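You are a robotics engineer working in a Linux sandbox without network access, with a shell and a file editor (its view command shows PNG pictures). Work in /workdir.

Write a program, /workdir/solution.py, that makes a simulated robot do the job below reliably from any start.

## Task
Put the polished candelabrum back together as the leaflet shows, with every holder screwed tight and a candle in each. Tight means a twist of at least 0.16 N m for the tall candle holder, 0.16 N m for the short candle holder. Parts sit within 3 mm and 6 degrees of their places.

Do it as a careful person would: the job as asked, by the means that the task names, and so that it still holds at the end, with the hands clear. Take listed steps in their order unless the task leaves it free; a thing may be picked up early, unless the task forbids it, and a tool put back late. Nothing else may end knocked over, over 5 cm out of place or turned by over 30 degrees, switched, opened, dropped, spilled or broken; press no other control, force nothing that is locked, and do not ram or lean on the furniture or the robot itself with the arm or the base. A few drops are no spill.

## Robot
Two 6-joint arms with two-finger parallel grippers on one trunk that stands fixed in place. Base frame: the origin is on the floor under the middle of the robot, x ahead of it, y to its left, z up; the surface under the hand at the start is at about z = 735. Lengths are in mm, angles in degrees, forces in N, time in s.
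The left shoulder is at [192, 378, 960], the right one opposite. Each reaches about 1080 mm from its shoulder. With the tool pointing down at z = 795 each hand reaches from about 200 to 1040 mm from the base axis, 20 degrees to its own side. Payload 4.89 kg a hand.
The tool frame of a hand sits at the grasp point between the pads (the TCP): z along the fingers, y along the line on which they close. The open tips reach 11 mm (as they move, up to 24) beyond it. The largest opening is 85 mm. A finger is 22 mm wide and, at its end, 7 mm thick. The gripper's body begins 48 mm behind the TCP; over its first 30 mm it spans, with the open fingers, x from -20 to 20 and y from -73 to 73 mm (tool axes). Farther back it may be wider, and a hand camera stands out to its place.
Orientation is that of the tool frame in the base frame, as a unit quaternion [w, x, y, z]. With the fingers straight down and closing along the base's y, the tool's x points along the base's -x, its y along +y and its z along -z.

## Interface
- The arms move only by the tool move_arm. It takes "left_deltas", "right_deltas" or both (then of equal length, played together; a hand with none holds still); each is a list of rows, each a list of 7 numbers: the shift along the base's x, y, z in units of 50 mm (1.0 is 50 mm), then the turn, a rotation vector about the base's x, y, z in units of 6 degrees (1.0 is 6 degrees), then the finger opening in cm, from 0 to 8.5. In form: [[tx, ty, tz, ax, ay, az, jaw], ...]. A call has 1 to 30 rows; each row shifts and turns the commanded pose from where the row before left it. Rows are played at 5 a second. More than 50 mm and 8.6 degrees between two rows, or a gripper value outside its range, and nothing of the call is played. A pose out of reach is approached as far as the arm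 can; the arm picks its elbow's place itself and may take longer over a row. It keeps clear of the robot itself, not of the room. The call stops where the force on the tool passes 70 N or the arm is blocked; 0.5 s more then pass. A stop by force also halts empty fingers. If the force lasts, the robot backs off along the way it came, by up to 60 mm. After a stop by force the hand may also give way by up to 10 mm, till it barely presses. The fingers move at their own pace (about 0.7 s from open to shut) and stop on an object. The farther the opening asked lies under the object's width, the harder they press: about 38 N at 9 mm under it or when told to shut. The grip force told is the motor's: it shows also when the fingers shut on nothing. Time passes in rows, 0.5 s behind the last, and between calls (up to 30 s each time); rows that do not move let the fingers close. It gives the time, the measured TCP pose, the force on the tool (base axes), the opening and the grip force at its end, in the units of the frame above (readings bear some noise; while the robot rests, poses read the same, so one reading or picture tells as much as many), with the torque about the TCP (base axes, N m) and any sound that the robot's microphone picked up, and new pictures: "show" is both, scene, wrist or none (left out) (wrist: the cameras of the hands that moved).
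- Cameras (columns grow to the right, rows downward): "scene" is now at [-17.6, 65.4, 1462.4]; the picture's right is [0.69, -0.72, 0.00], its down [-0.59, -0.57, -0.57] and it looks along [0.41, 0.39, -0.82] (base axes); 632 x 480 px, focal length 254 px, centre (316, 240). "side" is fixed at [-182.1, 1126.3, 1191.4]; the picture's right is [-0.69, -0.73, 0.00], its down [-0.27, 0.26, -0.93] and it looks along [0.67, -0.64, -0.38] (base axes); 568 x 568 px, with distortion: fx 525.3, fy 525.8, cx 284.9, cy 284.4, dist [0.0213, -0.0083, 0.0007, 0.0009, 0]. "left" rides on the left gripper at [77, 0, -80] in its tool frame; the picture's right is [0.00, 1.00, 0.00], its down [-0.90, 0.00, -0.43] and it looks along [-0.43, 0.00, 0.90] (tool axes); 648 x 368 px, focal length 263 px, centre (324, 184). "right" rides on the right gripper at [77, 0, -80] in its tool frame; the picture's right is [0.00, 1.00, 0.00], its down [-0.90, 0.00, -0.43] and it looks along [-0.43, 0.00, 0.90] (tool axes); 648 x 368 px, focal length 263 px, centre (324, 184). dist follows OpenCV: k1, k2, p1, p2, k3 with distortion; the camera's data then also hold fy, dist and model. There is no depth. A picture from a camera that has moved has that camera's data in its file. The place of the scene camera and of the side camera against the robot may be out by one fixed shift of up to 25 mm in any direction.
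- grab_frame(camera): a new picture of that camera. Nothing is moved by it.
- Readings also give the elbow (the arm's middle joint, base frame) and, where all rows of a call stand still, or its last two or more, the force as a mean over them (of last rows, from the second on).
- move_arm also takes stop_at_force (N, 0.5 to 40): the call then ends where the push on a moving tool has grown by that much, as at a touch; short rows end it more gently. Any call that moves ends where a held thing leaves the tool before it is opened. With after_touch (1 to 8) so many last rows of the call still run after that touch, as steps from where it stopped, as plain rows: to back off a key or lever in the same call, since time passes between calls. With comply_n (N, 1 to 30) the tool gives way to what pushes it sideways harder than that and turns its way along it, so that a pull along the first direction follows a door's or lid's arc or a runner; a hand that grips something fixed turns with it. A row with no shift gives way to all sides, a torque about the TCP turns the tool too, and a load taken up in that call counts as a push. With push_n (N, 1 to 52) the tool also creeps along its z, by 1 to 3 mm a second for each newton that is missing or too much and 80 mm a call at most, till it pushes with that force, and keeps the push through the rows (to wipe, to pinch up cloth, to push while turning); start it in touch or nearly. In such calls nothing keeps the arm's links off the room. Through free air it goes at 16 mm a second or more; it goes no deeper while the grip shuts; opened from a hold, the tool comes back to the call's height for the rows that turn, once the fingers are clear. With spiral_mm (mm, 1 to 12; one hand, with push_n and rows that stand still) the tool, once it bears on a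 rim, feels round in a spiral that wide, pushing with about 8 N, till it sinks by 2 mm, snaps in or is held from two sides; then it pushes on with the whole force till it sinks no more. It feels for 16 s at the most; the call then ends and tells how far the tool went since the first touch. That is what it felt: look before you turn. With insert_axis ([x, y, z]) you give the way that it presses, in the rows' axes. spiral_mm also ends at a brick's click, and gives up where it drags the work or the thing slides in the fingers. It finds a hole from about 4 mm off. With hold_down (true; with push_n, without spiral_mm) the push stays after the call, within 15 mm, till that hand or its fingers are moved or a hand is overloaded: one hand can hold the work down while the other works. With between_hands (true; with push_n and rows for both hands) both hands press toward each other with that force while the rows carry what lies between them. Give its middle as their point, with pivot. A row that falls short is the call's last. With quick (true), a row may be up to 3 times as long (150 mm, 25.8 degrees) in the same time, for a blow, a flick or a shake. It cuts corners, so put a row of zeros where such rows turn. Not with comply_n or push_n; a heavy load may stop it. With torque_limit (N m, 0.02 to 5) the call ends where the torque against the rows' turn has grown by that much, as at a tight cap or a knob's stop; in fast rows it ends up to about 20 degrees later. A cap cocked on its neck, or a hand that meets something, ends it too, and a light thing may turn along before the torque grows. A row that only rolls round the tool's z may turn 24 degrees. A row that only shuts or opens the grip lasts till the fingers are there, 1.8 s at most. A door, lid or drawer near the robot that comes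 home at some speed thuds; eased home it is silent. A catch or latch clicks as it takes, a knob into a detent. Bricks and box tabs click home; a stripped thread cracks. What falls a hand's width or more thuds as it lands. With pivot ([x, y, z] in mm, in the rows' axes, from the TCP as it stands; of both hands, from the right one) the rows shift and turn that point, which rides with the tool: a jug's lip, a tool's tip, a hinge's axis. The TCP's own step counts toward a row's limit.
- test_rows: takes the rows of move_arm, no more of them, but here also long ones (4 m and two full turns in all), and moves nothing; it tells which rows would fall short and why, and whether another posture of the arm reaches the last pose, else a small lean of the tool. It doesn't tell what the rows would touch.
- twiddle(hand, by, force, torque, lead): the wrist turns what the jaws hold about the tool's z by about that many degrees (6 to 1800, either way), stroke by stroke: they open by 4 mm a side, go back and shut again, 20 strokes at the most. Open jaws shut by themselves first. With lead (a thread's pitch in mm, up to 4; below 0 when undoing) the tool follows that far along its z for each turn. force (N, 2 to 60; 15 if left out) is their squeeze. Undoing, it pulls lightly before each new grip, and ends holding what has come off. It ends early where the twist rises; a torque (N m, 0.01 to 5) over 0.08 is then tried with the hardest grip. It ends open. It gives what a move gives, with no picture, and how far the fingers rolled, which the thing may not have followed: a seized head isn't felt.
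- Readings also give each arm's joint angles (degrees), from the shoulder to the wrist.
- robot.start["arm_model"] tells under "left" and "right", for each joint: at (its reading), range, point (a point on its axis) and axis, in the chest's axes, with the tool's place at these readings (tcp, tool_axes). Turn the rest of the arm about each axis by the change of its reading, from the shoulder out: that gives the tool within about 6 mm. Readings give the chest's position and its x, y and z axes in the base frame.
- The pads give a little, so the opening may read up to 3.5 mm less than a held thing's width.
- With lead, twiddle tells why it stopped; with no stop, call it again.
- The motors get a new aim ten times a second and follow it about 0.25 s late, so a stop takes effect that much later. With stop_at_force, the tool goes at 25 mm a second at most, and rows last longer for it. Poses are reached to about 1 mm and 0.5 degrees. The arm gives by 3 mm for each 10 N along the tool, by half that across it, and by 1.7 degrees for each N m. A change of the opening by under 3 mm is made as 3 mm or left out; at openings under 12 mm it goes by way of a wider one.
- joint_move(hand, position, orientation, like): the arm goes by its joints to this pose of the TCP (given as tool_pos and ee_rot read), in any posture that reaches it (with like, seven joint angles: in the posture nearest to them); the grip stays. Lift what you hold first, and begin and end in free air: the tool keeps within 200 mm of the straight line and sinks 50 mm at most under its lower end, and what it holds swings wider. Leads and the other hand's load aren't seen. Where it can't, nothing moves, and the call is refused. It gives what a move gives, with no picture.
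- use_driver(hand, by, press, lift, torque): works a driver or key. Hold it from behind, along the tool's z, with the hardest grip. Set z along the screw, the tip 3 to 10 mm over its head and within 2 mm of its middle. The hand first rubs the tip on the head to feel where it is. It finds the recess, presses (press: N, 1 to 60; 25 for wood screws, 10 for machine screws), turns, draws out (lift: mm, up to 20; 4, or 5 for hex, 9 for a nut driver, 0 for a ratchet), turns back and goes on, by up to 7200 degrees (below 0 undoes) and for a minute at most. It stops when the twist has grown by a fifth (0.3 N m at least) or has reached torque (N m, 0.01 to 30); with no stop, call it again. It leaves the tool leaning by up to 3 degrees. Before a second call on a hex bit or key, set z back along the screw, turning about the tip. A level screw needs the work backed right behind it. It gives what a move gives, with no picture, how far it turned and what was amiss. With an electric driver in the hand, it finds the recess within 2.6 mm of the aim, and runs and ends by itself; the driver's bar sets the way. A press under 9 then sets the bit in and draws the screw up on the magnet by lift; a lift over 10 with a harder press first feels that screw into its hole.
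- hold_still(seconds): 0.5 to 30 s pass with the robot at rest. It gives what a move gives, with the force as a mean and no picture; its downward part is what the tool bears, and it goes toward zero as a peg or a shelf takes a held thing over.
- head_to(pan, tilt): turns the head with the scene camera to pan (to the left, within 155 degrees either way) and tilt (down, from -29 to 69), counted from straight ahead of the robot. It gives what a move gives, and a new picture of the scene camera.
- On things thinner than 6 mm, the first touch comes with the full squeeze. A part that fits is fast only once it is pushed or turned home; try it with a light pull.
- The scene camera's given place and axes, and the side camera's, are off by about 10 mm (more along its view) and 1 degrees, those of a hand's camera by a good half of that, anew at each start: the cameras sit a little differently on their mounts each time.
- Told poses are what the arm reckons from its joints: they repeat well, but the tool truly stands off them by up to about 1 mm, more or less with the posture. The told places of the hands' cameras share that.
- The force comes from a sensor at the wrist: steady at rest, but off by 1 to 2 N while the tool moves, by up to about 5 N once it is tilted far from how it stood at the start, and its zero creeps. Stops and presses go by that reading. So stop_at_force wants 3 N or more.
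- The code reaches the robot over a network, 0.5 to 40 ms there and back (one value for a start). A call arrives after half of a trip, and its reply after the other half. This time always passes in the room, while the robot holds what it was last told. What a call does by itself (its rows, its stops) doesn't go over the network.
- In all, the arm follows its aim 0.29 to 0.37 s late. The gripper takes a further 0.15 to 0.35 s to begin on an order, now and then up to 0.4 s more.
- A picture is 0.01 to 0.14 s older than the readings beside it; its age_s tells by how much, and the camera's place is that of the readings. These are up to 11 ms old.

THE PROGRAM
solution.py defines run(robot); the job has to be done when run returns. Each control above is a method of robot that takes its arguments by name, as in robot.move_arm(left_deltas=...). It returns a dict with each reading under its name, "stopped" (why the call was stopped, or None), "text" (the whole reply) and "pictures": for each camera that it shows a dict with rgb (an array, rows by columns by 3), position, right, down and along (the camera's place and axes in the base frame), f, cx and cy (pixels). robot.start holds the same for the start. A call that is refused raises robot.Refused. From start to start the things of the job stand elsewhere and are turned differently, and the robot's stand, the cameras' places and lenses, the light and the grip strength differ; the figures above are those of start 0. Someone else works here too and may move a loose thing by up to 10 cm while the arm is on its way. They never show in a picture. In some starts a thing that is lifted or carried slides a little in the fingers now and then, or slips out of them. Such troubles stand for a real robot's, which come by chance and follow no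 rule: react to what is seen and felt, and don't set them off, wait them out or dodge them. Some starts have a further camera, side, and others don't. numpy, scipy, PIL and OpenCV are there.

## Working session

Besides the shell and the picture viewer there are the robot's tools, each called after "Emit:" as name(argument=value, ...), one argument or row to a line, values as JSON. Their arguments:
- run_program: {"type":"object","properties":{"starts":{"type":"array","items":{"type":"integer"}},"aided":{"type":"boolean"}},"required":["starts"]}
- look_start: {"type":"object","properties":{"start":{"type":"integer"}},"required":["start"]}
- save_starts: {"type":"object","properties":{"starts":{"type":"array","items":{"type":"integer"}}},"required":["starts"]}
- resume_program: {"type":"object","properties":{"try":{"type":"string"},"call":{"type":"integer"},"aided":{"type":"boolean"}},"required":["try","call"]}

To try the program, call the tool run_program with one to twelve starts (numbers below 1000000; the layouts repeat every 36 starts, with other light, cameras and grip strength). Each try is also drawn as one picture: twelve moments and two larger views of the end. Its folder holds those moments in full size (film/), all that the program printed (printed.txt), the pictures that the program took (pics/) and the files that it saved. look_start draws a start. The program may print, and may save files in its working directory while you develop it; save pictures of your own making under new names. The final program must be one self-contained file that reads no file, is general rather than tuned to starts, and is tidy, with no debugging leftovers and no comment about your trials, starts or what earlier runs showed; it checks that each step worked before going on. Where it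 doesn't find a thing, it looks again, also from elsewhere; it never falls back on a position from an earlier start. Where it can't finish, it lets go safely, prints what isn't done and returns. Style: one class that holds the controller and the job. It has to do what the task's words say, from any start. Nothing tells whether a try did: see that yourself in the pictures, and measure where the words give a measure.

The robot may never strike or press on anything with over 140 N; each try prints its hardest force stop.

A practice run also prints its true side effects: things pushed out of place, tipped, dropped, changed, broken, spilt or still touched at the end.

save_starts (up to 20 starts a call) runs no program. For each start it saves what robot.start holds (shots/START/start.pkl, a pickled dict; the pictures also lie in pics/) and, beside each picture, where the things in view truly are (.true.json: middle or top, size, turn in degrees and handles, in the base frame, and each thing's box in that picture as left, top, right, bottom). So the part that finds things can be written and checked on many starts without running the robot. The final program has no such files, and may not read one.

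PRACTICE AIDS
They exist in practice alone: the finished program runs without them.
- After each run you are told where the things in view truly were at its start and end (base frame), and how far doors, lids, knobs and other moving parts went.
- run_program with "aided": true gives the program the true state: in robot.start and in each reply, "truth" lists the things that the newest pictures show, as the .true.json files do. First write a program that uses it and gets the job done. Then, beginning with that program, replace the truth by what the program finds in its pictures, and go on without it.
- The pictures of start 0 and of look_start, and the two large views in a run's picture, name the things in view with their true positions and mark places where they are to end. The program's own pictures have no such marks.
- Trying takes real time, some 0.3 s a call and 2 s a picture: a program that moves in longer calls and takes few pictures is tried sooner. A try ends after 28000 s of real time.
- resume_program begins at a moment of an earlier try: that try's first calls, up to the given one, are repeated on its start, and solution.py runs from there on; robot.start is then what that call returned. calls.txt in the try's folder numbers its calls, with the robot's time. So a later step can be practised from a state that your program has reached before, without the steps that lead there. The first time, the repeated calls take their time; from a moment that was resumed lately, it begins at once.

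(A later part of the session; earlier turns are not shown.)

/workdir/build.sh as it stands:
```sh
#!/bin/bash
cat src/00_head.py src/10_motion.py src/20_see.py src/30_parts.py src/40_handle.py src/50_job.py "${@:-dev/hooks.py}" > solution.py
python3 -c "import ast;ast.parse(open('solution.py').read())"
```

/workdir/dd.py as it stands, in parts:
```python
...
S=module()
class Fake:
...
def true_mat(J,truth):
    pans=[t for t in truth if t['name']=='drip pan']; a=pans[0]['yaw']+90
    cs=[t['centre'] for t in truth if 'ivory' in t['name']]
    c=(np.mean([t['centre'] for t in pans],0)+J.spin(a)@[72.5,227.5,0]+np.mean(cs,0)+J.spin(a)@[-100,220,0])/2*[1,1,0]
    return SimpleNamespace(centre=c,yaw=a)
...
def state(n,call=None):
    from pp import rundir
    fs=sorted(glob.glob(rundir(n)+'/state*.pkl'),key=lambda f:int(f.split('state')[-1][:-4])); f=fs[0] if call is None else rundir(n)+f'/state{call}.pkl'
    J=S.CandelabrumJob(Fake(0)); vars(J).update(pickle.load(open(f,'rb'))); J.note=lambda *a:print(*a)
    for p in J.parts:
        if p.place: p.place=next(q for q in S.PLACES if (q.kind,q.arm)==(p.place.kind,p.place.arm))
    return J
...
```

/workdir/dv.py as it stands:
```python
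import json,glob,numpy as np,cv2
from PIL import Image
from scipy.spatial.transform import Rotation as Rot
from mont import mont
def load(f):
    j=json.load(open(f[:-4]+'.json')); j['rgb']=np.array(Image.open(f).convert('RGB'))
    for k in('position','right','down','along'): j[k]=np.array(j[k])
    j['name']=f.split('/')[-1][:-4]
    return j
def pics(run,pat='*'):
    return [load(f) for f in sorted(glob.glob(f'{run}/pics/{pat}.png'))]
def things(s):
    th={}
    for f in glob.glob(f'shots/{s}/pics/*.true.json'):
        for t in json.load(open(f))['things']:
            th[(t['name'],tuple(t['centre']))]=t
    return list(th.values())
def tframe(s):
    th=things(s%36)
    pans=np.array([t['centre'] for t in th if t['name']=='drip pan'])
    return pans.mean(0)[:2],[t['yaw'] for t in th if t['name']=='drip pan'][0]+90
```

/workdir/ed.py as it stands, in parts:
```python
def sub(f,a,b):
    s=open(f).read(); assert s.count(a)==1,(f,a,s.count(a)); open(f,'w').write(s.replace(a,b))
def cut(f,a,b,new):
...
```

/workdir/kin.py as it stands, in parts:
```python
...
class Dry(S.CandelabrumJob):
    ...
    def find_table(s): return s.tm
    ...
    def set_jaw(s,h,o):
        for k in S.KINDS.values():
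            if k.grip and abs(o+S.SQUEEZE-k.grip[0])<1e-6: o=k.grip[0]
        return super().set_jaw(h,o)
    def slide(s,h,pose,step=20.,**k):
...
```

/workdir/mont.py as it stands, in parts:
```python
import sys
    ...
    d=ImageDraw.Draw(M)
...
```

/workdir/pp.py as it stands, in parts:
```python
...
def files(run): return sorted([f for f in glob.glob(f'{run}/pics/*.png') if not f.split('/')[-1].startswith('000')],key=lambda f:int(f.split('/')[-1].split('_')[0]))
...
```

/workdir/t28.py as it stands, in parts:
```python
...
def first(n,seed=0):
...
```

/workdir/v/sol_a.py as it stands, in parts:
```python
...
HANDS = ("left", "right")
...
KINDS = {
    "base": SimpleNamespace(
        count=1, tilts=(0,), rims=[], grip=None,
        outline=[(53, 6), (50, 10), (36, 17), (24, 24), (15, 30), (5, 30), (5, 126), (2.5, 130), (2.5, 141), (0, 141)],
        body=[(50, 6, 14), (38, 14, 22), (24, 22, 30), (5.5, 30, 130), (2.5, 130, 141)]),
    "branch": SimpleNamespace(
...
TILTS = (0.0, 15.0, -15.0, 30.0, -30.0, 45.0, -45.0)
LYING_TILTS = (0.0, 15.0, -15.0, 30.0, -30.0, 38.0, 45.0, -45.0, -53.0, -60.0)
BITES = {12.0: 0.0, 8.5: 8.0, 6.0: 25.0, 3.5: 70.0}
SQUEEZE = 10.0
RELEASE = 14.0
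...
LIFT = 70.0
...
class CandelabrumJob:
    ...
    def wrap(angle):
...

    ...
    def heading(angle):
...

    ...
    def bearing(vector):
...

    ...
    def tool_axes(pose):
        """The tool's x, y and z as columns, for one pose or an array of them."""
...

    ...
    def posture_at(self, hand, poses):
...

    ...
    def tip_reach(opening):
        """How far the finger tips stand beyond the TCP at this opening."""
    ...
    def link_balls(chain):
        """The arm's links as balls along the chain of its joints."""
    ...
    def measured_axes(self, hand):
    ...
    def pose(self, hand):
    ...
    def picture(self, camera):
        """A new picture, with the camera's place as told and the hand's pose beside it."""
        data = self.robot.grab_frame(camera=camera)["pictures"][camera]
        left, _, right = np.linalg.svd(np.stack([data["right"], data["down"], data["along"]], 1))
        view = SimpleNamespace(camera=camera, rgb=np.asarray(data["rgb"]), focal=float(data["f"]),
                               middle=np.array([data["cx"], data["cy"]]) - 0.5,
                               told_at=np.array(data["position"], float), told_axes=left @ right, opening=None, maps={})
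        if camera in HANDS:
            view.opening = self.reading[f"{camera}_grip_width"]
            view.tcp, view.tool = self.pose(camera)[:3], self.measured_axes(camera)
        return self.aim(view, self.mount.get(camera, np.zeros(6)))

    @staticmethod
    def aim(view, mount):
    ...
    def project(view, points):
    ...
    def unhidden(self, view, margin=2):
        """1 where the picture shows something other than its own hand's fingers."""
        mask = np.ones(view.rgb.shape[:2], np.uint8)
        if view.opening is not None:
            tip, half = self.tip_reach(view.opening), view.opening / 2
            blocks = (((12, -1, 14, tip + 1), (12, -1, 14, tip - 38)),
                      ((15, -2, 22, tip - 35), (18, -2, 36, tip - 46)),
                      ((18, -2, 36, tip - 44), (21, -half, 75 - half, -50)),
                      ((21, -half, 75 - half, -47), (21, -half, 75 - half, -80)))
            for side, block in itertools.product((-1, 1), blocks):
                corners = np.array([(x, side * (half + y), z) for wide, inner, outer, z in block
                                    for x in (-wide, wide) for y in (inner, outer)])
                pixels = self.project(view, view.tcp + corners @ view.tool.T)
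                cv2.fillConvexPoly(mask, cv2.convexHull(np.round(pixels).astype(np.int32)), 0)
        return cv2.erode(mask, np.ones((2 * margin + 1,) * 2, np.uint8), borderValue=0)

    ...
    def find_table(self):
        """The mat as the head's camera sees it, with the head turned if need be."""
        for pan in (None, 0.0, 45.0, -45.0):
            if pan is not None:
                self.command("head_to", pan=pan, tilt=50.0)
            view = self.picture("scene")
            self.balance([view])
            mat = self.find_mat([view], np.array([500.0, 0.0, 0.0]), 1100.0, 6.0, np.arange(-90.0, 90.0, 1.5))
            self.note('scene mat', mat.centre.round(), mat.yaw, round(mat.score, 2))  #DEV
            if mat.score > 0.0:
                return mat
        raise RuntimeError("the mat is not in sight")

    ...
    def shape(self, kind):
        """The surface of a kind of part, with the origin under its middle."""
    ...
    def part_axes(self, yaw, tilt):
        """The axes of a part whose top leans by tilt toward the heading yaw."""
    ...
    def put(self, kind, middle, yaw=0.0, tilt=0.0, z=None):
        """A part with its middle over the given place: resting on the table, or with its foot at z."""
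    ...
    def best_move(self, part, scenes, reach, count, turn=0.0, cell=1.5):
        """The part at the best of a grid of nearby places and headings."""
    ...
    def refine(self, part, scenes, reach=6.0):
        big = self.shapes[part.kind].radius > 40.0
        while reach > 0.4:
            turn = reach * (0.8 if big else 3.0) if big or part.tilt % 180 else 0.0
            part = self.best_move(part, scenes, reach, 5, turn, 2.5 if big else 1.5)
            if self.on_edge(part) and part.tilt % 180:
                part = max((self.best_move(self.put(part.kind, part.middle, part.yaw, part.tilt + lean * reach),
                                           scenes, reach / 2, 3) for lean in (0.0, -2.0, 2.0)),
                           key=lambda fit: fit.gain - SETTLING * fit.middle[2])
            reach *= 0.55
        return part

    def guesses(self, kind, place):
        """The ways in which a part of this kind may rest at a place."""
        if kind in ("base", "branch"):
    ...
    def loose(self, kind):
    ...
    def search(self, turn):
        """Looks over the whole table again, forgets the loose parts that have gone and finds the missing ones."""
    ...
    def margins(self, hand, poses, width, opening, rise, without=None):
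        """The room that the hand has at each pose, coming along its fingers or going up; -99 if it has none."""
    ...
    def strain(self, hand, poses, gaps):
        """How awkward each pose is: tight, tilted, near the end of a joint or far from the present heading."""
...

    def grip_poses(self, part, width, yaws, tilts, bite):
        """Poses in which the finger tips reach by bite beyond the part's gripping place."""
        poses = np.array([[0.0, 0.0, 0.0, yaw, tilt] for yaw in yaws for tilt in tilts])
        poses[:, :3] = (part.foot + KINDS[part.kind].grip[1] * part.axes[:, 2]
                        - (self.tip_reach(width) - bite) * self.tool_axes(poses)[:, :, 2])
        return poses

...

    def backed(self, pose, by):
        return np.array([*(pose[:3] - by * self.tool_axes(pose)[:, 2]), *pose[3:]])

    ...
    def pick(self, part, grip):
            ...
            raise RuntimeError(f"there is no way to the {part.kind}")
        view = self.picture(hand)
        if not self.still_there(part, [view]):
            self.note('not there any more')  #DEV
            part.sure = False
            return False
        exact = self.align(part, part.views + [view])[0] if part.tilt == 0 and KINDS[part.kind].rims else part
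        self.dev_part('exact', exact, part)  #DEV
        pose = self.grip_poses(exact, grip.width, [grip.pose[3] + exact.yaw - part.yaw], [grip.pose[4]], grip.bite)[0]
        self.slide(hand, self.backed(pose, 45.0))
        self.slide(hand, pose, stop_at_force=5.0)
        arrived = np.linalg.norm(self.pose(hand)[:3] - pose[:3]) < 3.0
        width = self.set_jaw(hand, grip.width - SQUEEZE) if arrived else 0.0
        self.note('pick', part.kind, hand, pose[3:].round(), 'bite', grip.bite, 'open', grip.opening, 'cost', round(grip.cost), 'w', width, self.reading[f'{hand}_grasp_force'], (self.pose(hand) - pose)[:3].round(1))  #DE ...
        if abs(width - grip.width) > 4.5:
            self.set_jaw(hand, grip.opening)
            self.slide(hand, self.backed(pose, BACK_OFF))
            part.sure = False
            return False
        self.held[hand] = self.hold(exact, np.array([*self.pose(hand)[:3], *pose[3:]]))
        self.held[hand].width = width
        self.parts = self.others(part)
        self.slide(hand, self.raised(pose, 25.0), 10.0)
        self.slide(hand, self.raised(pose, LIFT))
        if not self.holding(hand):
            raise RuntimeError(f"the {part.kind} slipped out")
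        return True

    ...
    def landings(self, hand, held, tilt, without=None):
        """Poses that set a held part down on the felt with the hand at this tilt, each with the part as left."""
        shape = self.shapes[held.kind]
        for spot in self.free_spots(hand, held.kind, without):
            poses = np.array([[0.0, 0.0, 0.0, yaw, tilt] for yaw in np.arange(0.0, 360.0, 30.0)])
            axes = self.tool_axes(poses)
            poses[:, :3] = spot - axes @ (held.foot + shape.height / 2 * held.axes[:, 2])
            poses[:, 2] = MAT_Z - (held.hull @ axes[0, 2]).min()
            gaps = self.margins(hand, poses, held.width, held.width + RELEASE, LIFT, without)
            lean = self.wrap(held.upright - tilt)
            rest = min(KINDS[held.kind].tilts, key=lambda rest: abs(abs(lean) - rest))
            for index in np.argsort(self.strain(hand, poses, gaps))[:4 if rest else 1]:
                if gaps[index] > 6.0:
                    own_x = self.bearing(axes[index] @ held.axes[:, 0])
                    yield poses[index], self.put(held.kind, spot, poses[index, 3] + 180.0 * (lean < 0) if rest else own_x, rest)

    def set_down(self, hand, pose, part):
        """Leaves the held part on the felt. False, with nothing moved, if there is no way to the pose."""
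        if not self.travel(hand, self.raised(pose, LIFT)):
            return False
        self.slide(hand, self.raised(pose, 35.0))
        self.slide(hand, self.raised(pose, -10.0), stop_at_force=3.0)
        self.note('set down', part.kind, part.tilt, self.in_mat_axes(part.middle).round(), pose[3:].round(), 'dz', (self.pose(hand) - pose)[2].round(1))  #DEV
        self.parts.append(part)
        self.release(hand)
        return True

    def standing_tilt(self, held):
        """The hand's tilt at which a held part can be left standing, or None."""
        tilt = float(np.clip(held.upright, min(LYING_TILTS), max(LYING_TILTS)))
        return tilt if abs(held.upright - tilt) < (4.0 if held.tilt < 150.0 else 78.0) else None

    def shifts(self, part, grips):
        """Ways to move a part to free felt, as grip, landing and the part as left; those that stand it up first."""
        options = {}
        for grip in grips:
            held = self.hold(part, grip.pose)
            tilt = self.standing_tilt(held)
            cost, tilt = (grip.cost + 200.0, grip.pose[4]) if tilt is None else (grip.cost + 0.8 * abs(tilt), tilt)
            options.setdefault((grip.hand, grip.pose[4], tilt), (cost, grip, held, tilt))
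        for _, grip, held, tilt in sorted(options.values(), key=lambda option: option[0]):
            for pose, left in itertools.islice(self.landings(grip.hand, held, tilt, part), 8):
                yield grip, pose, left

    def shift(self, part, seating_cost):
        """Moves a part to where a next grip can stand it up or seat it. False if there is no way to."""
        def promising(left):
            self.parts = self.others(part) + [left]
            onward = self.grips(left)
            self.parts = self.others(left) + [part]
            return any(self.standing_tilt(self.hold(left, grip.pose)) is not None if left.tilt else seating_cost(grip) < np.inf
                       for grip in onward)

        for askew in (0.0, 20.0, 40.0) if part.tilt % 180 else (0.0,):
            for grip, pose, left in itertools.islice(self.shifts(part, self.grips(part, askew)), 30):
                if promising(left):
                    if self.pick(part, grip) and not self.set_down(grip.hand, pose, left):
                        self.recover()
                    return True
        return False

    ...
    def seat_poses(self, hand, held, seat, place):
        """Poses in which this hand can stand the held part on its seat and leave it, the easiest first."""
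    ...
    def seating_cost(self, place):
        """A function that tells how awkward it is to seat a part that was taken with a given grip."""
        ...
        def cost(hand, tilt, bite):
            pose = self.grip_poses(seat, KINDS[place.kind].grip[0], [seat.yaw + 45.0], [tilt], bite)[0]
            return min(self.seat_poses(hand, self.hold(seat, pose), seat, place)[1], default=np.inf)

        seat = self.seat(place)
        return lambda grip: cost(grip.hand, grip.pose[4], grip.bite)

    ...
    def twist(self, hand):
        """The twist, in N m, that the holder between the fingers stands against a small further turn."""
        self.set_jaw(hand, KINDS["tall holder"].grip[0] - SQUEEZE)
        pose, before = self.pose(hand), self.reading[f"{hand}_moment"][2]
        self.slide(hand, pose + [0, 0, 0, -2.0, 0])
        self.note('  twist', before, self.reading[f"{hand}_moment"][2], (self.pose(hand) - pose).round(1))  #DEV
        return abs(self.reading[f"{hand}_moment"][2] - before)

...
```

```bash
cd /workdir; cat v/ka.txt v/kb.txt | cut -c1-220; for n in 1 17 31 2 6 7; do echo "--- $n"; grep -A1 -E "TROUBLE|STOPPED|search|Error|not there|None" runs/026_start$n/log.txt | grep -v "=====" | cut -c1-260 | head -14; done
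```

```text
2 fitted 17 cal ['left', 'right'] picks 25 maxcost 75 looks 103 none 1 noroute 9 t 767 cpu 145 []
4 fitted 9 cal ['left', 'right'] picks 13 maxcost 76 looks 65 none 1 noroute 0 t 478 cpu 137 ['TROUBLE there is no way to take the short holder', 'EXC Traceback (most recent call last):\n  File "/workdir/kin.py", line 74
6 fitted 17 cal ['left', 'right'] picks 24 maxcost 46 looks 101 none 0 noroute 0 t 743 cpu 134 []
8 fitted 17 cal ['left', 'right'] picks 23 maxcost 68 looks 99 none 0 noroute 0 t 644 cpu 110 []
10 fitted 1 cal ['left', 'right'] picks 1 maxcost 24 looks 25 none 0 noroute 0 t 107 cpu 30 ['TROUBLE there is no way to take the collar', 'EXC Traceback (most recent call last):\n  File "/workdir/kin.py", line 74, in dr
12 timeout
14 fitted 1 cal ['left', 'right'] picks 1 maxcost 25 looks 25 none 0 noroute 0 t 96 cpu 6 ['TROUBLE there is no way to take the collar', 'EXC Traceback (most recent call last):\n  File "/workdir/kin.py", line 74, in dry\
16 fitted 17 cal ['left', 'right'] picks 23 maxcost 149 looks 99 none 0 noroute 0 t 681 cpu 126 []
18 fitted 17 cal ['left', 'right'] picks 22 maxcost 56 looks 97 none 0 noroute 0 t 621 cpu 113 []
20 fitted 17 cal ['left', 'right'] picks 26 maxcost 50 looks 105 none 0 noroute 0 t 805 cpu 143 []
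3 fitted 17 cal ['left', 'right'] picks 23 maxcost 161 looks 99 none 0 noroute 0 t 713 cpu 121 []
5 fitted 17 cal ['left', 'right'] picks 25 maxcost 47 looks 103 none 0 noroute 0 t 764 cpu 123 []
7 fitted 17 cal ['left', 'right'] picks 22 maxcost 47 looks 97 none 0 noroute 0 t 609 cpu 108 []
9 fitted 17 cal ['left', 'right'] picks 24 maxcost 115 looks 101 none 0 noroute 0 t 747 cpu 136 []
11 fitted 17 cal ['left', 'right'] picks 23 maxcost 58 looks 99 none 0 noroute 0 t 757 cpu 128 []
13 fitted 17 cal ['left', 'right'] picks 24 maxcost 51 looks 101 none 0 noroute 0 t 747 cpu 132 []
15 fitted 17 cal ['left', 'right'] picks 22 maxcost 52 looks 97 none 0 noroute 0 t 680 cpu 114 []
17 fitted 17 cal ['left', 'right'] picks 21 maxcost 68 looks 95 none 0 noroute 0 t 597 cpu 96 []
19 fitted 17 cal ['left', 'right'] picks 22 maxcost 76 looks 97 none 0 noroute 0 t 642 cpu 118 []
21 fitted 17 cal ['left', 'right'] picks 25 maxcost 48 looks 103 none 0 noroute 0 t 728 cpu 136 []
--- 1
[117 #49 p22] inspect column [ -11. -111.  772.] t 0 y 45 d [-0.5  0.1  0. ] g 569 859 m 0.72 err [-0.8  0.5  0. ] t0
--
[135 #56 p25] not there any more
[135 #56 p25] TROUBLE the column was not caught
    assemble>fit
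[142 #60 p27] inspect None column [ -11. -111.  772.]
[142 #60 p27] search 35.0 ['column']
[170 #75 p34]   near short holder [-149.  383.  758.] 0.22
--
[232 #96 p40]   spiral [15.   0.3 -0.5] None
[233 #97 p40]   touch True left [ 1.5 -0.3  0.2] [-1.6, 1.2, 0.0] 40.0
--
[248 #104 p43] inspect collar [ 68.  54. 753.] t 0 y 45 d [0.3 0.2 0. ] g 380 701 m 0.66 err [-0.4  0.1  0. ] t0
--
--- 17
[105 #48 p22] inspect column [ 96.  86. 772.] t 0 y 0 d [0. 0. 0.] g 500 725 m 0.63 err [0.6 0.  0. ] t0
--
[146 #64 p26]   spiral [19.8 -0.1 -0.1] None
[148 #65 p26]   touch True left [-0.1  0.  -0.1] [1.0, 1.6, 0.2] 41.4
--
[158 #72 p29] inspect collar [146. -50. 753.] t 1 y 100 d [-0.6 -1.   0.2] g 323 463 m 0.55 err [ 0.2 -0.7  0.2] t0
[158 #72 p29] TROUBLE there is no way to take the collar
    assemble>fit>choose
[167 #76 p31] inspect collar [146. -49. 753.] t 0 y -52 d [ 0.   0.4 -0.1] g 328 477 m 0.56 err [ 0.2 -0.3  0.1] t0
[167 #76 p31] TROUBLE there is no way to take the collar
    assemble>fit>choose
[181 #80 p33] inspect collar [146. -49. 753.] t 0 y 0 d [ 0.   0.  -0.1] g 319 467 m 0.54 err [ 0.2 -0.3  0. ] t0
--
[231 #104 p40] inspect branch [ 84. 276. 767.] t 0 y 25 d [-0.7  0.4  0. ] g 2465 2465 m 0.57 err [0.4 0.5 0.8] t0 yaw 0.5
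--- 31
    raise RuntimeError(f"the {hand} hand has no clear way back")
RuntimeError: the right hand has no clear way back

--- 2
[130 #51 p22] inspect column [-133.  -11.  772.] t 0 y 45 d [0.5 0.3 0. ] g 558 859 m 0.69 err [-0.   0.1  0. ] t0
--
[186 #74 p29] inspect collar [121.   1. 753.] t 0 y 45 d [ 1.2 -0.2  0. ] g 274 464 m 0.46 err [ 0.7 -1.2  0. ] t0
--
[230 #96 p35] inspect branch [127. 212. 767.] t 0 y 88 d [0.9 1.  0. ] g 1644 1644 m 0.44 err [1.7 0.8 0.8] t0 yaw 0.6
--
[257 #108 p38] TROUBLE the branch was not caught
    assemble>fit
[281 #115 p39] inspect branch [126. 212. 767.] t 0 y 87 d [-1.4  0.1  0. ] g 1535 1535 m 0.4 err [ 1.3 -0.1  0.8] t1 yaw -0.1
--
[308 #127 p42] TROUBLE the branch was not caught
    assemble>fit
[332 #134 p43] inspect branch [124. 211. 767.] t 0 y 87 d [-1.5  1.   0. ] g 1601 1601 m 0.43 err [1.8 0.9 0.8] t0 yaw -0.1
--
--- 6
[123 #50 p22] inspect column [ -58. -104.  772.] t 0 y 45 d [-0.2  0.3  0. ] g 548 794 m 0.69 err [0.3 0.1 0. ] t0
--
[168 #66 p26]   spiral [15.5 -0.2 -0.2] None
[169 #67 p26]   touch True left [12.6 -0.1  0.1] [0.4, -0.2, -1.5] 41.2
--
[188 #76 p29] inspect collar [-178.   61.  745.] t 0 y 45 d [-0.3  1.4 -0.1] g 374 568 m 0.7 err [0.1 0.6 0. ] t0
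--
[251 #101 p36] inspect tall holder [  18. -124.  757.] t 82 y -67 d [0.4 0.2 0. ] g 612 612 m 0.59 err [ 0.3 -0.1 -0.4] t81
--
[351 #144 p46] inspect tall holder [ -76. -363.  757.] t 82 y -136 d [-4. -1.  0.] g 789 789 m 0.79 err [-0.3  0.2  0.6] t83
--
[504 #181 p53]   twiddle None 930.0 dz -2.0 44.4
[551 #182 p53]   twiddle the twist at the wrist rose to the torque asked for 461.0 dz -0.7 44.9
--
--- 7
[99 #48 p22] inspect column [181. -49. 764.] t 0 y 0 d [0.3 0.4 0. ] g 427 635 m 0.59 err [-0.4 -1.   0. ] t0
--
[144 #64 p26]   spiral [ 7.  -0.6  0. ] None
[145 #65 p26]   touch True left [ 6.   0.1 -0.2] [0.1, 0.4, -1.4] 41.6
--
[162 #74 p29] inspect collar [ 219. -120.  745.] t 0 y 0 d [0.  0.3 0. ] g 222 398 m 0.42 err [-0.6 -1.1  0. ] t0
--
[204 #96 p36] inspect short holder [ -63. -117.  758.] t 87 y 64 d [-0.2  0.3  0. ] g 647 642 m 0.75 no truth
--
[289 #137 p46] inspect tall holder [178.  16. 753.] t 94 y 35 d [0.  0.  0.5] g 662 662 m 0.7 err [-0.5 -1.2  0.5] t94
--
[370 #178 p55] not there any more
[370 #178 p55] TROUBLE the tall holder was not caught
    assemble>fit
```

```bash
cd /workdir; cat runs/026_start31/log.txt | cut -c1-200; echo; sed -n '/===== branch/,$p' runs/026_start2/log.txt | cut -c1-220 | head -24; echo; grep -B3 -A1 TROUBLE runs/026_start6/log.txt | cut -c1-220| head -12; grep "stock" runs/026_start6/log.txt
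```

```text
[0 #1 p0] scene mat [163.  85.   0.] -58.5 0.01
[3 #2 p0] Traceback (most recent call last):
  File "solution.py", line 1713, in run
    try: job.assemble() if not ONLY else (job.take_stock(job.survey()),job.dev_stock())
         ~~~~~~~~~~~~^^
  File "solution.py", line 1650, in assemble
    self.take_stock(self.survey())
                    ~~~~~~~~~~~^^
  File "solution.py", line 806, in survey
    self.rest(hand)
    ~~~~~~~~~^^^^^^
  File "solution.py", line 515, in rest
    raise RuntimeError(f"the {hand} hand has no clear way back")
RuntimeError: the right hand has no clear way back


[219 #92 p34] ===== branch None
[230 #96 p35] inspect branch [127. 212. 767.] t 0 y 88 d [0.9 1.  0. ] g 1644 1644 m 0.44 err [1.7 0.8 0.8] t0 yaw 0.6
[241 #100 p37] locate left [-0.1 -0.4  0. ] 0.0 0.8
[247 #103 p38]   still branch 0.35 0.34
[247 #103 p38] exact branch [128. 213. 767.] t 0 y 88 d [ 0.8 -0.2  0. ] g 0 0 m 0.0 err [2.5 0.6 0.8] t0 yaw 0.3
[253 #106 p38] pick branch left [357.  45.] bite 6.0 open 52.5 cost 75 w 28.1 20.7 [0.3 0.  6.1]
[257 #108 p38] TROUBLE the branch was not caught
    assemble>fit
[257 #108 p38] ===== branch None
[281 #115 p39] inspect branch [126. 212. 767.] t 0 y 87 d [-1.4  0.1  0. ] g 1535 1535 m 0.4 err [ 1.3 -0.1  0.8] t1 yaw -0.1
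[292 #119 p41] locate left [0.3 0.  0. ] 0.0 0.78
[298 #122 p42]   still branch 0.37 0.37
[298 #122 p42] exact branch [126. 212. 767.] t 0 y 87 d [0.5 0.1 0. ] g 0 0 m 0.0 err [ 1.8 -0.   0.8] t1 yaw -0.1
[305 #125 p42] pick branch left [357.  45.] bite 6.0 open 52.5 cost 74 w 28.1 20.4 [0.1 0.4 6.1]
[308 #127 p42] TROUBLE the branch was not caught
    assemble>fit
[308 #127 p42] ===== branch None
[332 #134 p43] inspect branch [124. 211. 767.] t 0 y 87 d [-1.5  1.   0. ] g 1601 1601 m 0.43 err [1.8 0.9 0.8] t0 yaw -0.1
[344 #138 p45] locate left [-0.4  0.2  0. ] 0.0 0.81
[350 #141 p46]   still branch 0.37 0.36
[350 #141 p46] exact branch [124. 211. 767.] t 0 y 87 d [0.1 0.  0. ] g 0 0 m 0.0 err [1.9 0.9 0.8] t0 yaw -0.3
[356 #144 p46] pick branch left [357.  45.] bite 6.0 open 52.5 cost 73 w 28.1 20.4 [0.5 0.3 6.1]
[360 #146 p46] TROUBLE the branch was not caught
    assemble>fit

[1409 #420 p112]   sits 1 match 0.99 rim [-3.3 -1.8  0. ] 0.0 0.62
[1409 #420 p112] ===== short holder 3
[1420 #424 p114] inspect short holder [  41. -203.  758.] t 87 y -74 d [0.7 0.  0. ] g 576 571 m 0.67 no truth
[1420 #424 p114] TROUBLE there is no way to take the short holder
    assemble>fit>choose
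[1420 #424 p114] ===== short holder 3
[1435 #428 p116] inspect short holder [  41. -203.  758.] t 87 y -75 d [-0.2 -0.3  0. ] g 578 574 m 0.67 no truth
[1435 #428 p116] TROUBLE there is no way to take the short holder
    assemble>fit>choose
[1435 #428 p116] ===== short holder 3
[1452 #432 p118] inspect short holder [  41. -203.  758.] t 87 y -75 d [0.  0.2 0. ] g 568 564 m 0.67 no truth
[1452 #432 p118] TROUBLE there is no way to take the short holder
[93 #45 p20] stock missing [] base [-24   0 814] t0 8122 | candle [ 101 -161  793] t0 1024 | candle [ 101 -282  793] t0 1004 | candle [ 101 -342  793] t0 868 | candle [ 101 -221  793] t0 808 | candle [ 101 -101  793] t0 779 | pan [-114 -186  758] t0 2157 | pan [ -29 -271  758] t0 2091 | pan [-114 -271  758] t0 2083 | pan [ -29 -187  758] t0 2070 | branch [ 47 274 767] t0 1907 | column [ -58 -104  772] t0 935 | short  [-114  338  762] t0 732 | tall h [  18 -125  757] t82 594 | collar [-177   60  745] t-0 579 | short  [-154  180  758] t92 575 | short  [  41 -203  758] t87 488 | short  [-150  266  758] t87 479
```

```bash
cd /workdir; cat pp.py t23.py; sed -n 100,112p runs/026_start2/calls.txt | cut -c1-200
```

```text
# pp.py run cols scale idx... : pictures by order
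import sys,glob
from dv import *
def rundir(n): return sorted(glob.glob(f'runs/*_start{n}'))[-1] if '/' not in str(n) else n
def files(run): return sorted([f for f in glob.glob(f'{run}/pics/*.png') if not f.split('/')[-1].startswith('000')],key=lambda f:int(f.split('/')[-1].split('_')[0]))
if __name__=='__main__':
    F=files(rundir(sys.argv[1])); I=[int(i) for i in sys.argv[4:]]
    mont([load(F[i])['rgb'][::-1,::-1] if 'scene' not in F[i] else load(F[i])['rgb'] for i in I],'v/a.png',int(sys.argv[2]),float(sys.argv[3]),[f'p{i}' for i in I])
from kin import *
def parts(J,hand,poses,load=None):
    """which solid is nearest"""
    op=J.reading[hand+'_grip_width']; out={}
    sol=J.solids(hand); names=['table','mat']+[f'th{i}' for i in range(len(J.things()))]+['wall']+[f'arm{i}' for i in range(7)]
    P=J.posture_at(hand,poses); links=J.link_balls(P.chain); local=J.hand_balls(op)
    balls=np.repeat(local[None],len(poses),0); balls[...,:3]=poses[:,None,:3]+local[:,:3]@J.tool_axes(poses).transpose(0,2,1)
    for n,s in list(zip(names,sol))+[(f'body{i}',s) for i,s in enumerate(J.own_body())]:
        a=J.distance([s],balls).min(1); l=J.distance([s],links if not n.startswith('body') else links[:,-6:])
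        if min(a.min(),l.min())<22: print('  ',n,'hand',a.round(),'links',l.min(1).round(),l.argmin(1))
    print('   upper',J.gap_to_upper_arm(P.chain,balls).round(),'slack',P.slack.round())
if __name__=='__main__':
  for n in (17,31):
    J=Dry(Bot(n)); J.setup(n,0); J.mat=J.tm
    for h in S.HANDS:
        e=np.array([J.pose(h),J.rest_pose(h)]); print(n,h,e); parts(J,h,e)
100 241.0 s grab_frame
101 242.2 s move_arm
102 246.7 s move_arm
103 246.8 s grab_frame
104 248.4 s move_arm
105 251.0 s move_arm
106 253.1 s move_arm
107 254.9 s move_arm
108 256.8 s move_arm
109 263.9 s move_arm
110 265.2 s move_arm
111 271.9 s move_arm
112 272.8 s move_arm
```

```bash
cd /workdir; python3 pp.py 2 2 1 35 38; python3 - <<'E'
from dd import *
import cv2
a=cv2.imread('v/a.png'); b=cv2.imread('runs/026_start31/pics/000_scene.png'); c=cv2.imread('runs/026_start2/pics/000_scene.png')
from pp import files
print(files('runs/026_start31'))
b=cv2.imread(files('runs/026_start31')[0])
out=np.zeros((a.shape[0]+480,max(a.shape[1],1264),3),np.uint8); out[:a.shape[0],:a.shape[1]]=a; out[a.shape[0]:a.shape[0]+b.shape[0],:b.shape[1]]=b;  out[a.shape[0]:a.shape[0]+c.shape[0],632:632+c.shape[1]]=c
cv2.imwrite('v/a.png',out)
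E
```

```text
['runs/026_start31/pics/001_scene.png']
```

View /workdir/v/a.png

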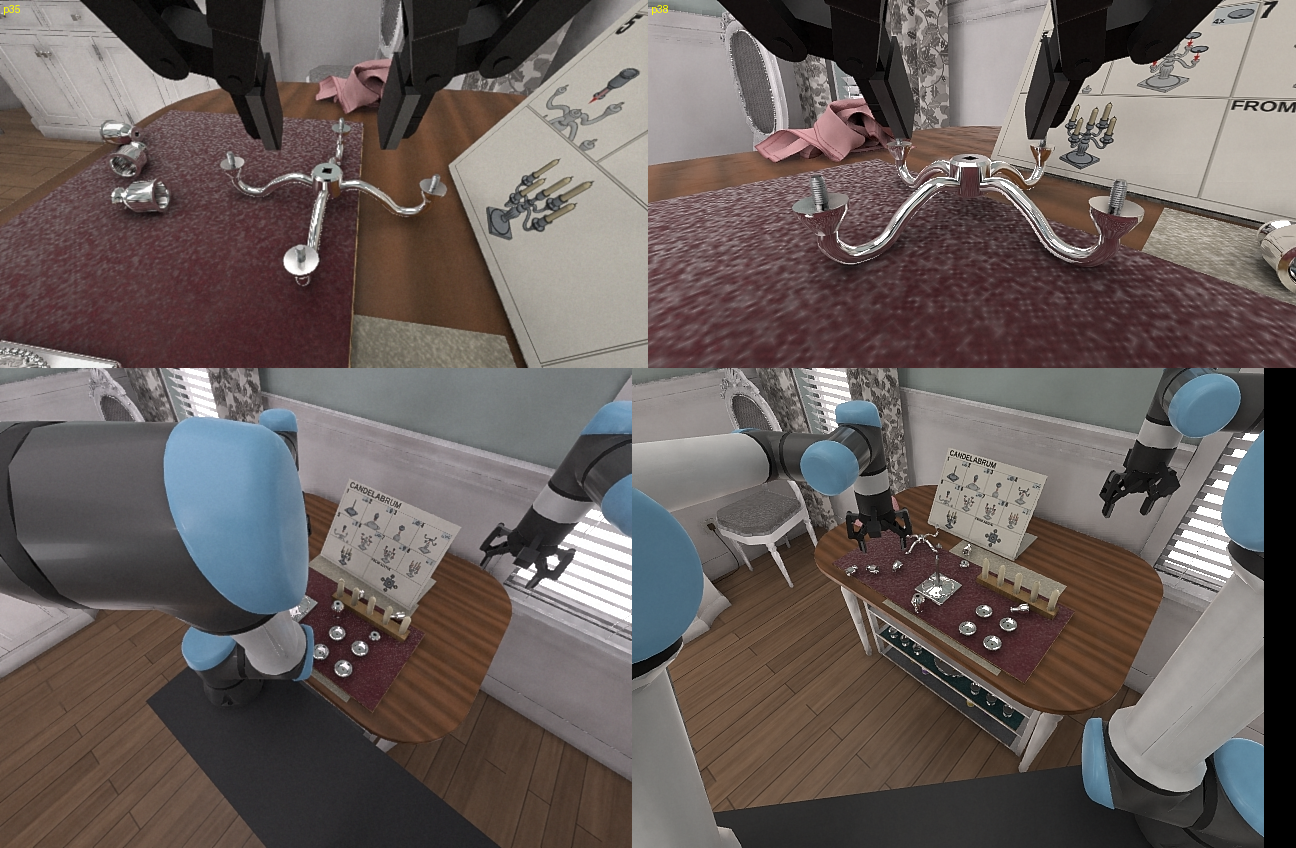

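```bash
cd /workdir; grep -h "pick branch" runs/02[3-6]*/log.txt | cut -d']' -f2- | sort | uniq | head -20; python3 - <<'E'
import re,glob,numpy as np
for f in sorted(glob.glob('runs/026*/log.txt')):
    for l in open(f):
        if '] hover' in l and 'err' in l:
            e=np.array(l.split('err [')[1].split(']')[0].split(),float); t=int(re.search(r't(\d+)',l.split('err')[1]).group(1))
            if np.abs(e).max()>1.6 or t>3: print(f.split('/')[1],l.strip()[:200])
E
python3 - <<'E'
from dd import *
from dv import things
J=S.CandelabrumJob(Fake(0))
print([(n,tuple(true_mat(J,things(n)).centre[:2].round().astype(int).tolist()),round(J.wrap(true_mat(J,things(n)).yaw))) for n in range(36)])
E
cat v/ka.txt v/kb.txt | cut -c1-120 | awk '$1>20'
```

```text
 pick branch left [279.   0.] bite 8.5 open 52.5 cost 13 w 34.0 23.8 [-0.1  0.2 -0.1]
 pick branch left [315.  15.] bite 8.5 open 52.5 cost 20 w 35.2 24.8 [-0.2 -0.1  0.3]
 pick branch left [315.  30.] bite 6.0 open 52.5 cost 52 w 37.2 37.3 [-0.2 -0.6  0.8]
 pick branch left [315.  30.] bite 6.0 open 52.5 cost 53 w 37.6 37.1 [-0.1 -0.2  0.3]
 pick branch left [328.   0.] bite 8.5 open 52.5 cost 9 w 34.1 31.4 [ 0.4 -0.3 -0.2]
 pick branch left [329.   0.] bite 8.5 open 52.5 cost 9 w 34.1 31.6 [ 0.4 -0.6 -0.2]
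 pick branch left [339.   0.] bite 8.5 open 52.5 cost 9 w 34.0 33.9 [ 0.4 -0.4  0.6]
 pick branch left [357.  45.] bite 6.0 open 52.5 cost 71 w 28.1 20.4 [ 0.4 -0.1  6. ]
 pick branch left [357.  45.] bite 6.0 open 52.5 cost 72 w 28.1 20.0 [ 0.4 -0.6  6.1]
 pick branch left [357.  45.] bite 6.0 open 52.5 cost 73 w 28.1 20.4 [0.5 0.3 6.1]
 pick branch left [357.  45.] bite 6.0 open 52.5 cost 74 w 28.1 20.4 [0.1 0.4 6.1]
 pick branch left [357.  45.] bite 6.0 open 52.5 cost 75 w 28.1 20.7 [0.3 0.  6.1]
 pick branch left [367.   0.] bite 8.5 open 52.5 cost 9 w 34.1 32.0 [ 0.3  0.6 -0.5]
 pick branch left [388.   0.] bite 8.5 open 52.5 cost 9 w 34.1 21.4 [-0.4  0.  -0.5]
 pick branch left [388.   0.] bite 8.5 open 52.5 cost 9 w 34.1 21.7 [-0.2 -0.5  0. ]
026_start1 [374 #161 p57] hover left [360.  30.] foot [12.9  0.  39.1] snap [ 1.1  4.8 -0. ] 0.05 err [-0.9 -0.3  1.6] t6 yaw -0.1
026_start1 [606 #215 p71] hover left [30.  0.] foot [-0.4  0.  18. ] snap [-4.5  1.9  0. ] 0.37 err [ 0.4 -0.5 -5.3] t4
026_start22 [777 #299 p83] hover left [300.   0.] foot [ 0.  -0.  18.6] snap [-1.9 -0.1  0. ] 0.48 err [ 0.6 -0.  -2. ] t4
026_start22 [1718 #536 p141] hover left [315.   0.] foot [-0.8  0.  70.1] snap [0. 0. 0.] 0 err [ 2.7 -1.7  0.5] t1
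026_start22 [1849 #602 p162] hover left [315.   0.] foot [ 0.1 -0.  70.4] snap [0. 0. 0.] 0 err [-1.2  1.9  0.1] t1
026_start6 [319 #133 p43] hover left [360.  15.] foot [ 6.3  0.  38.8] snap [ 2.3 -2.4 -0. ] 0.14 err [ 0.  -0.2  0.9] t4 yaw 0.1
026_start7 [1628 #526 p151] hover left [60.  0.] foot [ 0.   0.  70.6] snap [0. 0. 0.] 0 err [-0.6 -1.9 -0.6] t0
[(0, (450, 447), 0), (1, (776, -2), -45), (2, (776, -72), -45), (3, (670, -37), -45), (4, (811, -37), -45), (5, (700, -53), 0), (6, (740, 33), -45), (7, (550, 347), 0), (8, (500, 397), 0), (9, (740, -37), -45), (10, (740, -37), -45), (11, (740, 33), -45), (12, (811, -37), -45), (13, (670, 104), -45), (14, (450, 447), 0), (15, (670, -37), -45), (16, (670, -37), -45), (17, (400, 447), 0), (18, (550, 347), 0), (19, (670, 33), -45), (20, (705, -2), -45), (21, (670, 104), -45), (22, (550, 347), 0), (23, (705, -2), -45), (24, (670, -37), -45), (25, (740, -37), -45), (26, (450, 447), 0), (27, (450, 397), 0), (28, (705, -2), -45), (29, (740, -37), -45), (30, (705, 69), -45), (31, (400, 497), 0), (32, (550, 347), 0), (33, (705, -143), -45), (34, (550, 347), 0), (35, (700, -53), 0)]
21 fitted 17 cal ['left', 'right'] picks 25 maxcost 48 looks 103 none 0 noroute 0 t 728 cpu 136 []
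23 fitted 17 cal ['left', 'right'] picks 22 maxcost 46 looks 97 none 0 noroute 0 t 676 cpu 119 []
```

```bash
cd /workdir; pkill -f "for n in"; pkill -f kin.py; cat ed.py; cat v/ka.txt v/kb.txt | cut -c1-120 | awk '$1>21'; python3 - <<'E'
from ed import *
sub(E,'''            view.tcp, view.tool = self.pose(camera)[:3], self.measured_axes(camera)
''','''            view.tcp, view.tool = self.pose(camera)[:3], self.measured_axes(camera)
        else:
            view.links = np.vstack([self.link_balls(self.posture_at(hand, self.pose(hand)[None]).chain)[0] for hand in HANDS])
''')
sub(E,'''"""1 where the picture shows something other than its own hand's fingers."""
        mask = np.ones(view.rgb.shape[:2], np.uint8)
        if view.opening is not None:
''','''"""1 where the picture shows something other than the robot: its arms, or its own hand's fingers."""
        mask = np.ones(view.rgb.shape[:2], np.uint8)
        if view.camera not in HANDS:
            for *centre, radius in view.links:
                depth = (centre - view.at) @ view.axes[:, 2]
                if depth > radius:
                    pixel = np.round(self.project(view, np.array(centre))).astype(int)
                    cv2.circle(mask, pixel.tolist(), int(1.2 * view.focal * radius / depth), 0, -1)
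        else:
''')
sub(E,"told_axes=left @ right, opening=None, maps={})","told_axes=left @ right, maps={})")
E
./build.sh; cat > t29.py <<'E'
from dd import *
from dv import things
for n in range(36):
    J=S.CandelabrumJob(Fake(n)); sc=[]; J.note=lambda *a:sc.append(a[3]); J.command=lambda *a,**k:None; m=J.find_table(); t=true_mat(J,things(n))
    print(n,(m.centre-t.centre)[:2].round(),round(J.wrap(m.yaw-t.yaw),1),sc,end=' | ')
E
python3 t29.py
```

```text
def sub(f,a,b):
    s=open(f).read(); assert s.count(a)==1,(f,a,s.count(a)); open(f,'w').write(s.replace(a,b))
def cut(f,a,b,new):
    s=open(f).read(); i=s.index(a); j=s.index(b,i) if b else len(s); open(f,'w').write(s[:i]+new+s[j:])
H,M,E,P,D,J=('src/'+n+'.py' for n in('00_head','10_motion','20_see','30_parts','40_handle','50_job'))
22 fitted 17 cal ['left', 'right'] picks 25 maxcost 45 looks 103 none 0 noroute 0 t 678 cpu 120 []
23 fitted 17 cal ['left', 'right'] picks 22 maxcost 46 looks 97 none 0 noroute 0 t 676 cpu 119 []
0 [-31. -12.] 0.0 [0.22] | 1 [ 4. 23.] 0.0 [0.43] | 2 [ 29. -17.] 0.0 [0.43] | 3 [-0.  8.] 0.0 [0.42] | 4 [  7. -14.] 0.0 [0.41] | 5 [-16.   7.] 1.5 [0.48] | 6 [  6. -38.] 0.0 [0.45] | 7 [-20.  -1.] 1.5 [0.34] | 8 [ 3. 14.] 0.0 [0.31] | 9 [-13. -24.] -1.5 [0.37] | 10 [-32.  -5.] 0.0 [0.37] | 11 [-16. -11.] 1.5 [0.41] | 12 [24. 37.] 0.0 [0.36] | 13 [ 13. -10.] 0.0 [0.49] | 14 [-7. 11.] 1.5 [0.23] | 15 [25. -9.] 0.0 [0.47] | 16 [ 13. -13.] 0.0 [0.45] | 17 [-17.  18.] 0.0 [0.21] | 18 [-17.  16.] 0.0 [0.39] | 19 [1. 0.] -1.5 [0.49] | 20 [ 3. 11.] 0.0 [0.37] | 21 [-17.  -6.] 0.0 [0.45] | 22 [-5. -8.] 0.0 [0.38] | 23 [-6. 11.] 0.0 [0.45] | 24 [-24.  -6.] 1.5 [0.38] | 25 [  6. -18.] 0.0 [0.37] | 26 [-31.  18.] 0.0 [0.21] | 27 [-11.  -5.] 1.5 [0.34] | 28 [-10.   7.] 0.0 [0.45] | 29 [-21. -15.] -1.5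 [0.49] | 30 [-14.   8.] 0.0 [0.44] | 31 [ 1. -8.] 0.0 [0.16] | 32 [-23.  16.] 0.0 [0.34] | 33 [-10.  20.] 0.0 [0.42] | 34 [-32.   5.] 1.5 [0.45] | 35 [-6. -3.] -1.5 [0.44] | 
```

```bash
cd /workdir; python3 - <<'E'
from ed import *
sub(E,"if mat.score > 0.0:","if mat.score > 0.08:")
cut(D,'    def grip_poses(','    def backed(','''    def grip_place(self, part, askew=0.0):
        """Where the fingers meet a part and how wide it is there; on a lying part they may be set askew."""
        if not askew:
            width, height = KINDS[part.kind].grip
            return part.foot + height * part.axes[:, 2], width
        across = self.heading(part.yaw + askew + 90.0)
        extent = (part.foot - part.middle + self.shapes[part.kind].points @ part.axes.T) @ across
        return part.middle + (extent.max() + extent.min()) / 2 * across, np.ptp(extent)

    def grip_poses(self, place, width, yaws, tilts, bite):
        """Poses in which the finger tips reach by bite beyond the gripping place."""
        poses = np.array([[0.0, 0.0, 0.0, yaw, tilt] for yaw in yaws for tilt in tilts])
        poses[:, :3] = place - (self.tip_reach(width) - bite) * self.tool_axes(poses)[:, :, 2]
        return poses

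    def grips(self, part, askew=0.0):
        """The workable ways to take a part, the easiest first."""
        place, width = self.grip_place(part, askew)
        if part.kind == "branch":
            yaws = part.yaw + np.array([45.0, 135.0, 225.0, 315.0])
        elif part.tilt % 180:
            yaws = part.yaw + askew + np.array([0.0, 180.0])
        else:
            yaws = np.arange(0.0, 360.0, 15.0)
        leeway = 0.25 * width if askew % 90 or part.kind == "branch" else 4.5
        grips = []
        for hand, (spare, wide_cost), bite in itertools.product(self.calibrated, SPARES.items(), BITES):
            if width + spare > 85.0:
                continue
            poses = self.grip_poses(place, width, yaws, LYING_TILTS if part.tilt else TILTS, bite)
            gaps = self.margins(hand, poses, width, width + spare, LIFT, part)
            costs = self.strain(hand, poses, gaps) + wide_cost + BITES[bite]
            grips += [SimpleNamespace(hand=hand, pose=pose, bite=bite, width=width, leeway=leeway, opening=width + spare, cost=cost)
                      for pose, cost in zip(poses[gaps > 0], costs[gaps > 0])]
        return sorted(grips, key=lambda grip: grip.cost)

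    def hold(self, part, pose, width):
        """How a part sits in a hand that closes on it at this pose, and the hand's tilt, if any, that stands it up."""
        axes, height = self.tool_axes(pose), KINDS[part.kind].grip[1]
        if abs(part.axes[:, 2] @ axes[:, 1]) > 0.2:
            own_axes, foot, upright = axes.T @ part.axes, (part.foot - pose[:3]) @ axes, None
        else:
            lean = part.tilt if abs(self.wrap(part.yaw - pose[3])) < 90.0 else -part.tilt
            own_axes, upright = axes.T @ (self.part_axes(pose[3], lean) if part.tilt else part.axes), self.wrap(pose[4] + lean)
            foot = (part.foot + height * part.axes[:, 2] - pose[:3]) @ axes * [1, 0, 1] - height * own_axes[:, 2]
        return SimpleNamespace(kind=part.kind, foot=foot, axes=own_axes, tilt=part.tilt, upright=upright,
                               hull=foot + self.shapes[part.kind].hull @ own_axes.T, width=width)

''')
sub(H,"SQUEEZE = 10.0","SPARES = {18.0: 0.0, 9.0: 25.0}\nASKEW = (0.0, 90.0, 20.0, -20.0, 70.0, -70.0, 45.0, -45.0)\nSQUEEZE = 6.0")
sub(D,"pose = self.grip_poses(exact, grip.width, [grip.pose[3] + exact.yaw - part.yaw], [grip.pose[4]], grip.bite)[0]",
      "pose = grip.pose + [*(exact.foot - part.foot), exact.yaw - part.yaw, 0.0]")
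sub(D,"self.set_jaw(hand, grip.width - SQUEEZE) if arrived","self.set_jaw(hand, grip.width - grip.leeway - SQUEEZE) if arrived")
sub(D,"if abs(width - grip.width) > 4.5:","if abs(width - grip.width) > grip.leeway:")
sub(D,'''self.hold(exact, np.array([*self.pose(hand)[:3], *pose[3:]]))
        self.held[hand].width = width
''','''self.hold(exact, np.array([*self.pose(hand)[:3], *pose[3:]]), width)
''')
cut(D,"            lean = self.wrap(held.upright - tilt)","    def set_down(",'''            for index in np.argsort(self.strain(hand, poses, gaps))[:4 if held.upright != tilt else 1]:
                if gaps[index] > 6.0:
                    own_x, _, own_z = (axes[index] @ held.axes).T
                    rest = min(KINDS[held.kind].tilts, key=lambda rest: abs(np.cos(np.radians(rest)) - own_z[2]))
                    yield poses[index], self.put(held.kind, spot, self.bearing(own_z if rest % 180 else own_x), rest)

''')
sub(D,'''        tilt = float(np.clip(held.upright,''','''        if held.upright is None:
            return None
        tilt = float(np.clip(held.upright,''')
sub(D,"held = self.hold(part, grip.pose)","held = self.hold(part, grip.pose, grip.width)")
sub(D,'''            return any(self.standing_tilt(self.hold(left, grip.pose)) is not None if left.tilt else seating_cost(grip) < np.inf
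                       for grip in onward)''','''            if left.tilt:
                return any(self.standing_tilt(self.hold(left, grip.pose, grip.width)) is not None for grip in onward)
            return any(seating_cost(grip) < np.inf for grip in onward)''')
sub(D,"for askew in (0.0, 20.0, 40.0) if part.tilt % 180 else (0.0,):","for askew in ASKEW if part.tilt % 180 else (0.0,):")
sub(J,'''            pose = self.grip_poses(seat, KINDS[place.kind].grip[0], [seat.yaw + 45.0], [tilt], bite)[0]
            return min(self.seat_poses(hand, self.hold(seat, pose), seat, place)[1], default=np.inf)

        seat = self.seat(place)
''','''            pose = self.grip_poses(grip_place, width, [seat.yaw + 45.0], [tilt], bite)[0]
            return min(self.seat_poses(hand, self.hold(seat, pose, width), seat, place)[1], default=np.inf)

        seat = self.seat(place)
        grip_place, width = self.grip_place(seat)
''')
sub(J,'KINDS["tall holder"].grip[0] - SQUEEZE)','self.held[hand].width - 10.0)')
sub(P,'''            reach *= 0.55
        return part
''','''            reach *= 0.55
        if 0.0 < abs(part.tilt) < 10.0:
            return self.best_move(self.put(part.kind, part.middle), scenes, 1.0, 5)
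        return part
''')
sub('kin.py','''        for k in S.KINDS.values():
            if k.grip and abs(o+S.SQUEEZE-k.grip[0])<1e-6: o=k.grip[0]
        return super().set_jaw(h,o)''','''        g=getattr(s,'g',None)
        if g and abs(o+S.SQUEEZE+g.leeway-g.width)<1e-6: o=g.width
        return super().set_jaw(h,o)
    def pick(s,p,g): s.g=g; return super().pick(p,g)''')
E
./build.sh; export OMP_NUM_THREADS=1; python3 - <<'E'
from dd import *
J=state(6); p=J.loose('short holder')[0]
for a in S.ASKEW:
    t=time.time(); g=J.grips(p,a); print(a,len(g),[(x.hand,x.pose[3:].round(),x.bite,round(x.width),round(x.cost)) for x in g[:2]],round(time.time()-t,2))
E
(timeout 500 python3 t28.py 10 14 > v/t1.txt 2>&1 &); timeout 500 python3 t28.py 4; cat v/t1.txt
```

```text
0.0 0 [] 0.33
90.0 98 [('right', array([331.,  15.]), 8.5, 39, 20), ('left', array([331.,  15.]), 8.5, 39, 22)] 0.55
20.0 0 [] 0.27
-20.0 0 [] 0.28
70.0 86 [('right', array([311.,  15.]), 8.5, 44, 21), ('left', array([311.,  15.]), 8.5, 44, 23)] 0.52
-70.0 124 [('right', array([351.,  15.]), 8.5, 44, 40), ('left', array([351.,  15.]), 8.5, 44, 41)] 0.6
45.0 24 [('right', array([286.,  15.]), 8.5, 45, 23), ('left', array([286.,  15.]), 8.5, 45, 24)] 0.5
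-45.0 12 [('left', array([376.,  45.]), 6.0, 45, 123), ('right', array([376.,  45.]), 6.0, 45, 124)] 0.37
======= 4 TROUBLE there is no way to take the short holder mat [811. -37.   0.] -45
short holder [  16. -344.  762.] [ 579. -292.  762.] tilt 0 yaw 60 grips 1504 [('left', np.float64(-45.0)), ('left', np.float64(-30.0)), ('left', np.float64(-15.0)), ('left', np.float64(0.0)), ('left', np.float64(15.0)), ('left', np.float64(30.0)), ('left', np.float64(45.0)), ('right', np.float64(-45.0)), ('right', np.float64(-30.0)), ('right', np.float64(-15.0)), ('right', np.float64(0.0)), ('right', np.float64(15.0)), ('right', np.float64(30.0)), ('right', np.float64(45.0))]
======= 10 TROUBLE there is no way to take the collar mat [740. -37.   0.] -45
collar [-169.   64.  754.] [666. 127. 754.] tilt 29 yaw 185 grips 80 [('left', np.float64(-45.0)), ('left', np.float64(-30.0)), ('left', np.float64(-15.0)), ('left', np.float64(0.0)), ('left', np.float64(15.0)), ('left', np.float64(30.0)), ('left', np.float64(38.0)), ('left', np.float64(45.0)), ('right', np.float64(-45.0)), ('right', np.float64(-30.0)), ('right', np.float64(-15.0)), ('right', np.float64(0.0)), ('right', np.float64(15.0)), ('right', np.float64(30.0)), ('right', np.float64(38.0)), ('right', np.float64(45.0))]
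======= 14 TROUBLE there is no way to take the collar mat [450. 447.   0.] 0
collar [-174.  -15.  750.] [276. 432. 750.] tilt 22 yaw 231 grips 0 []
```

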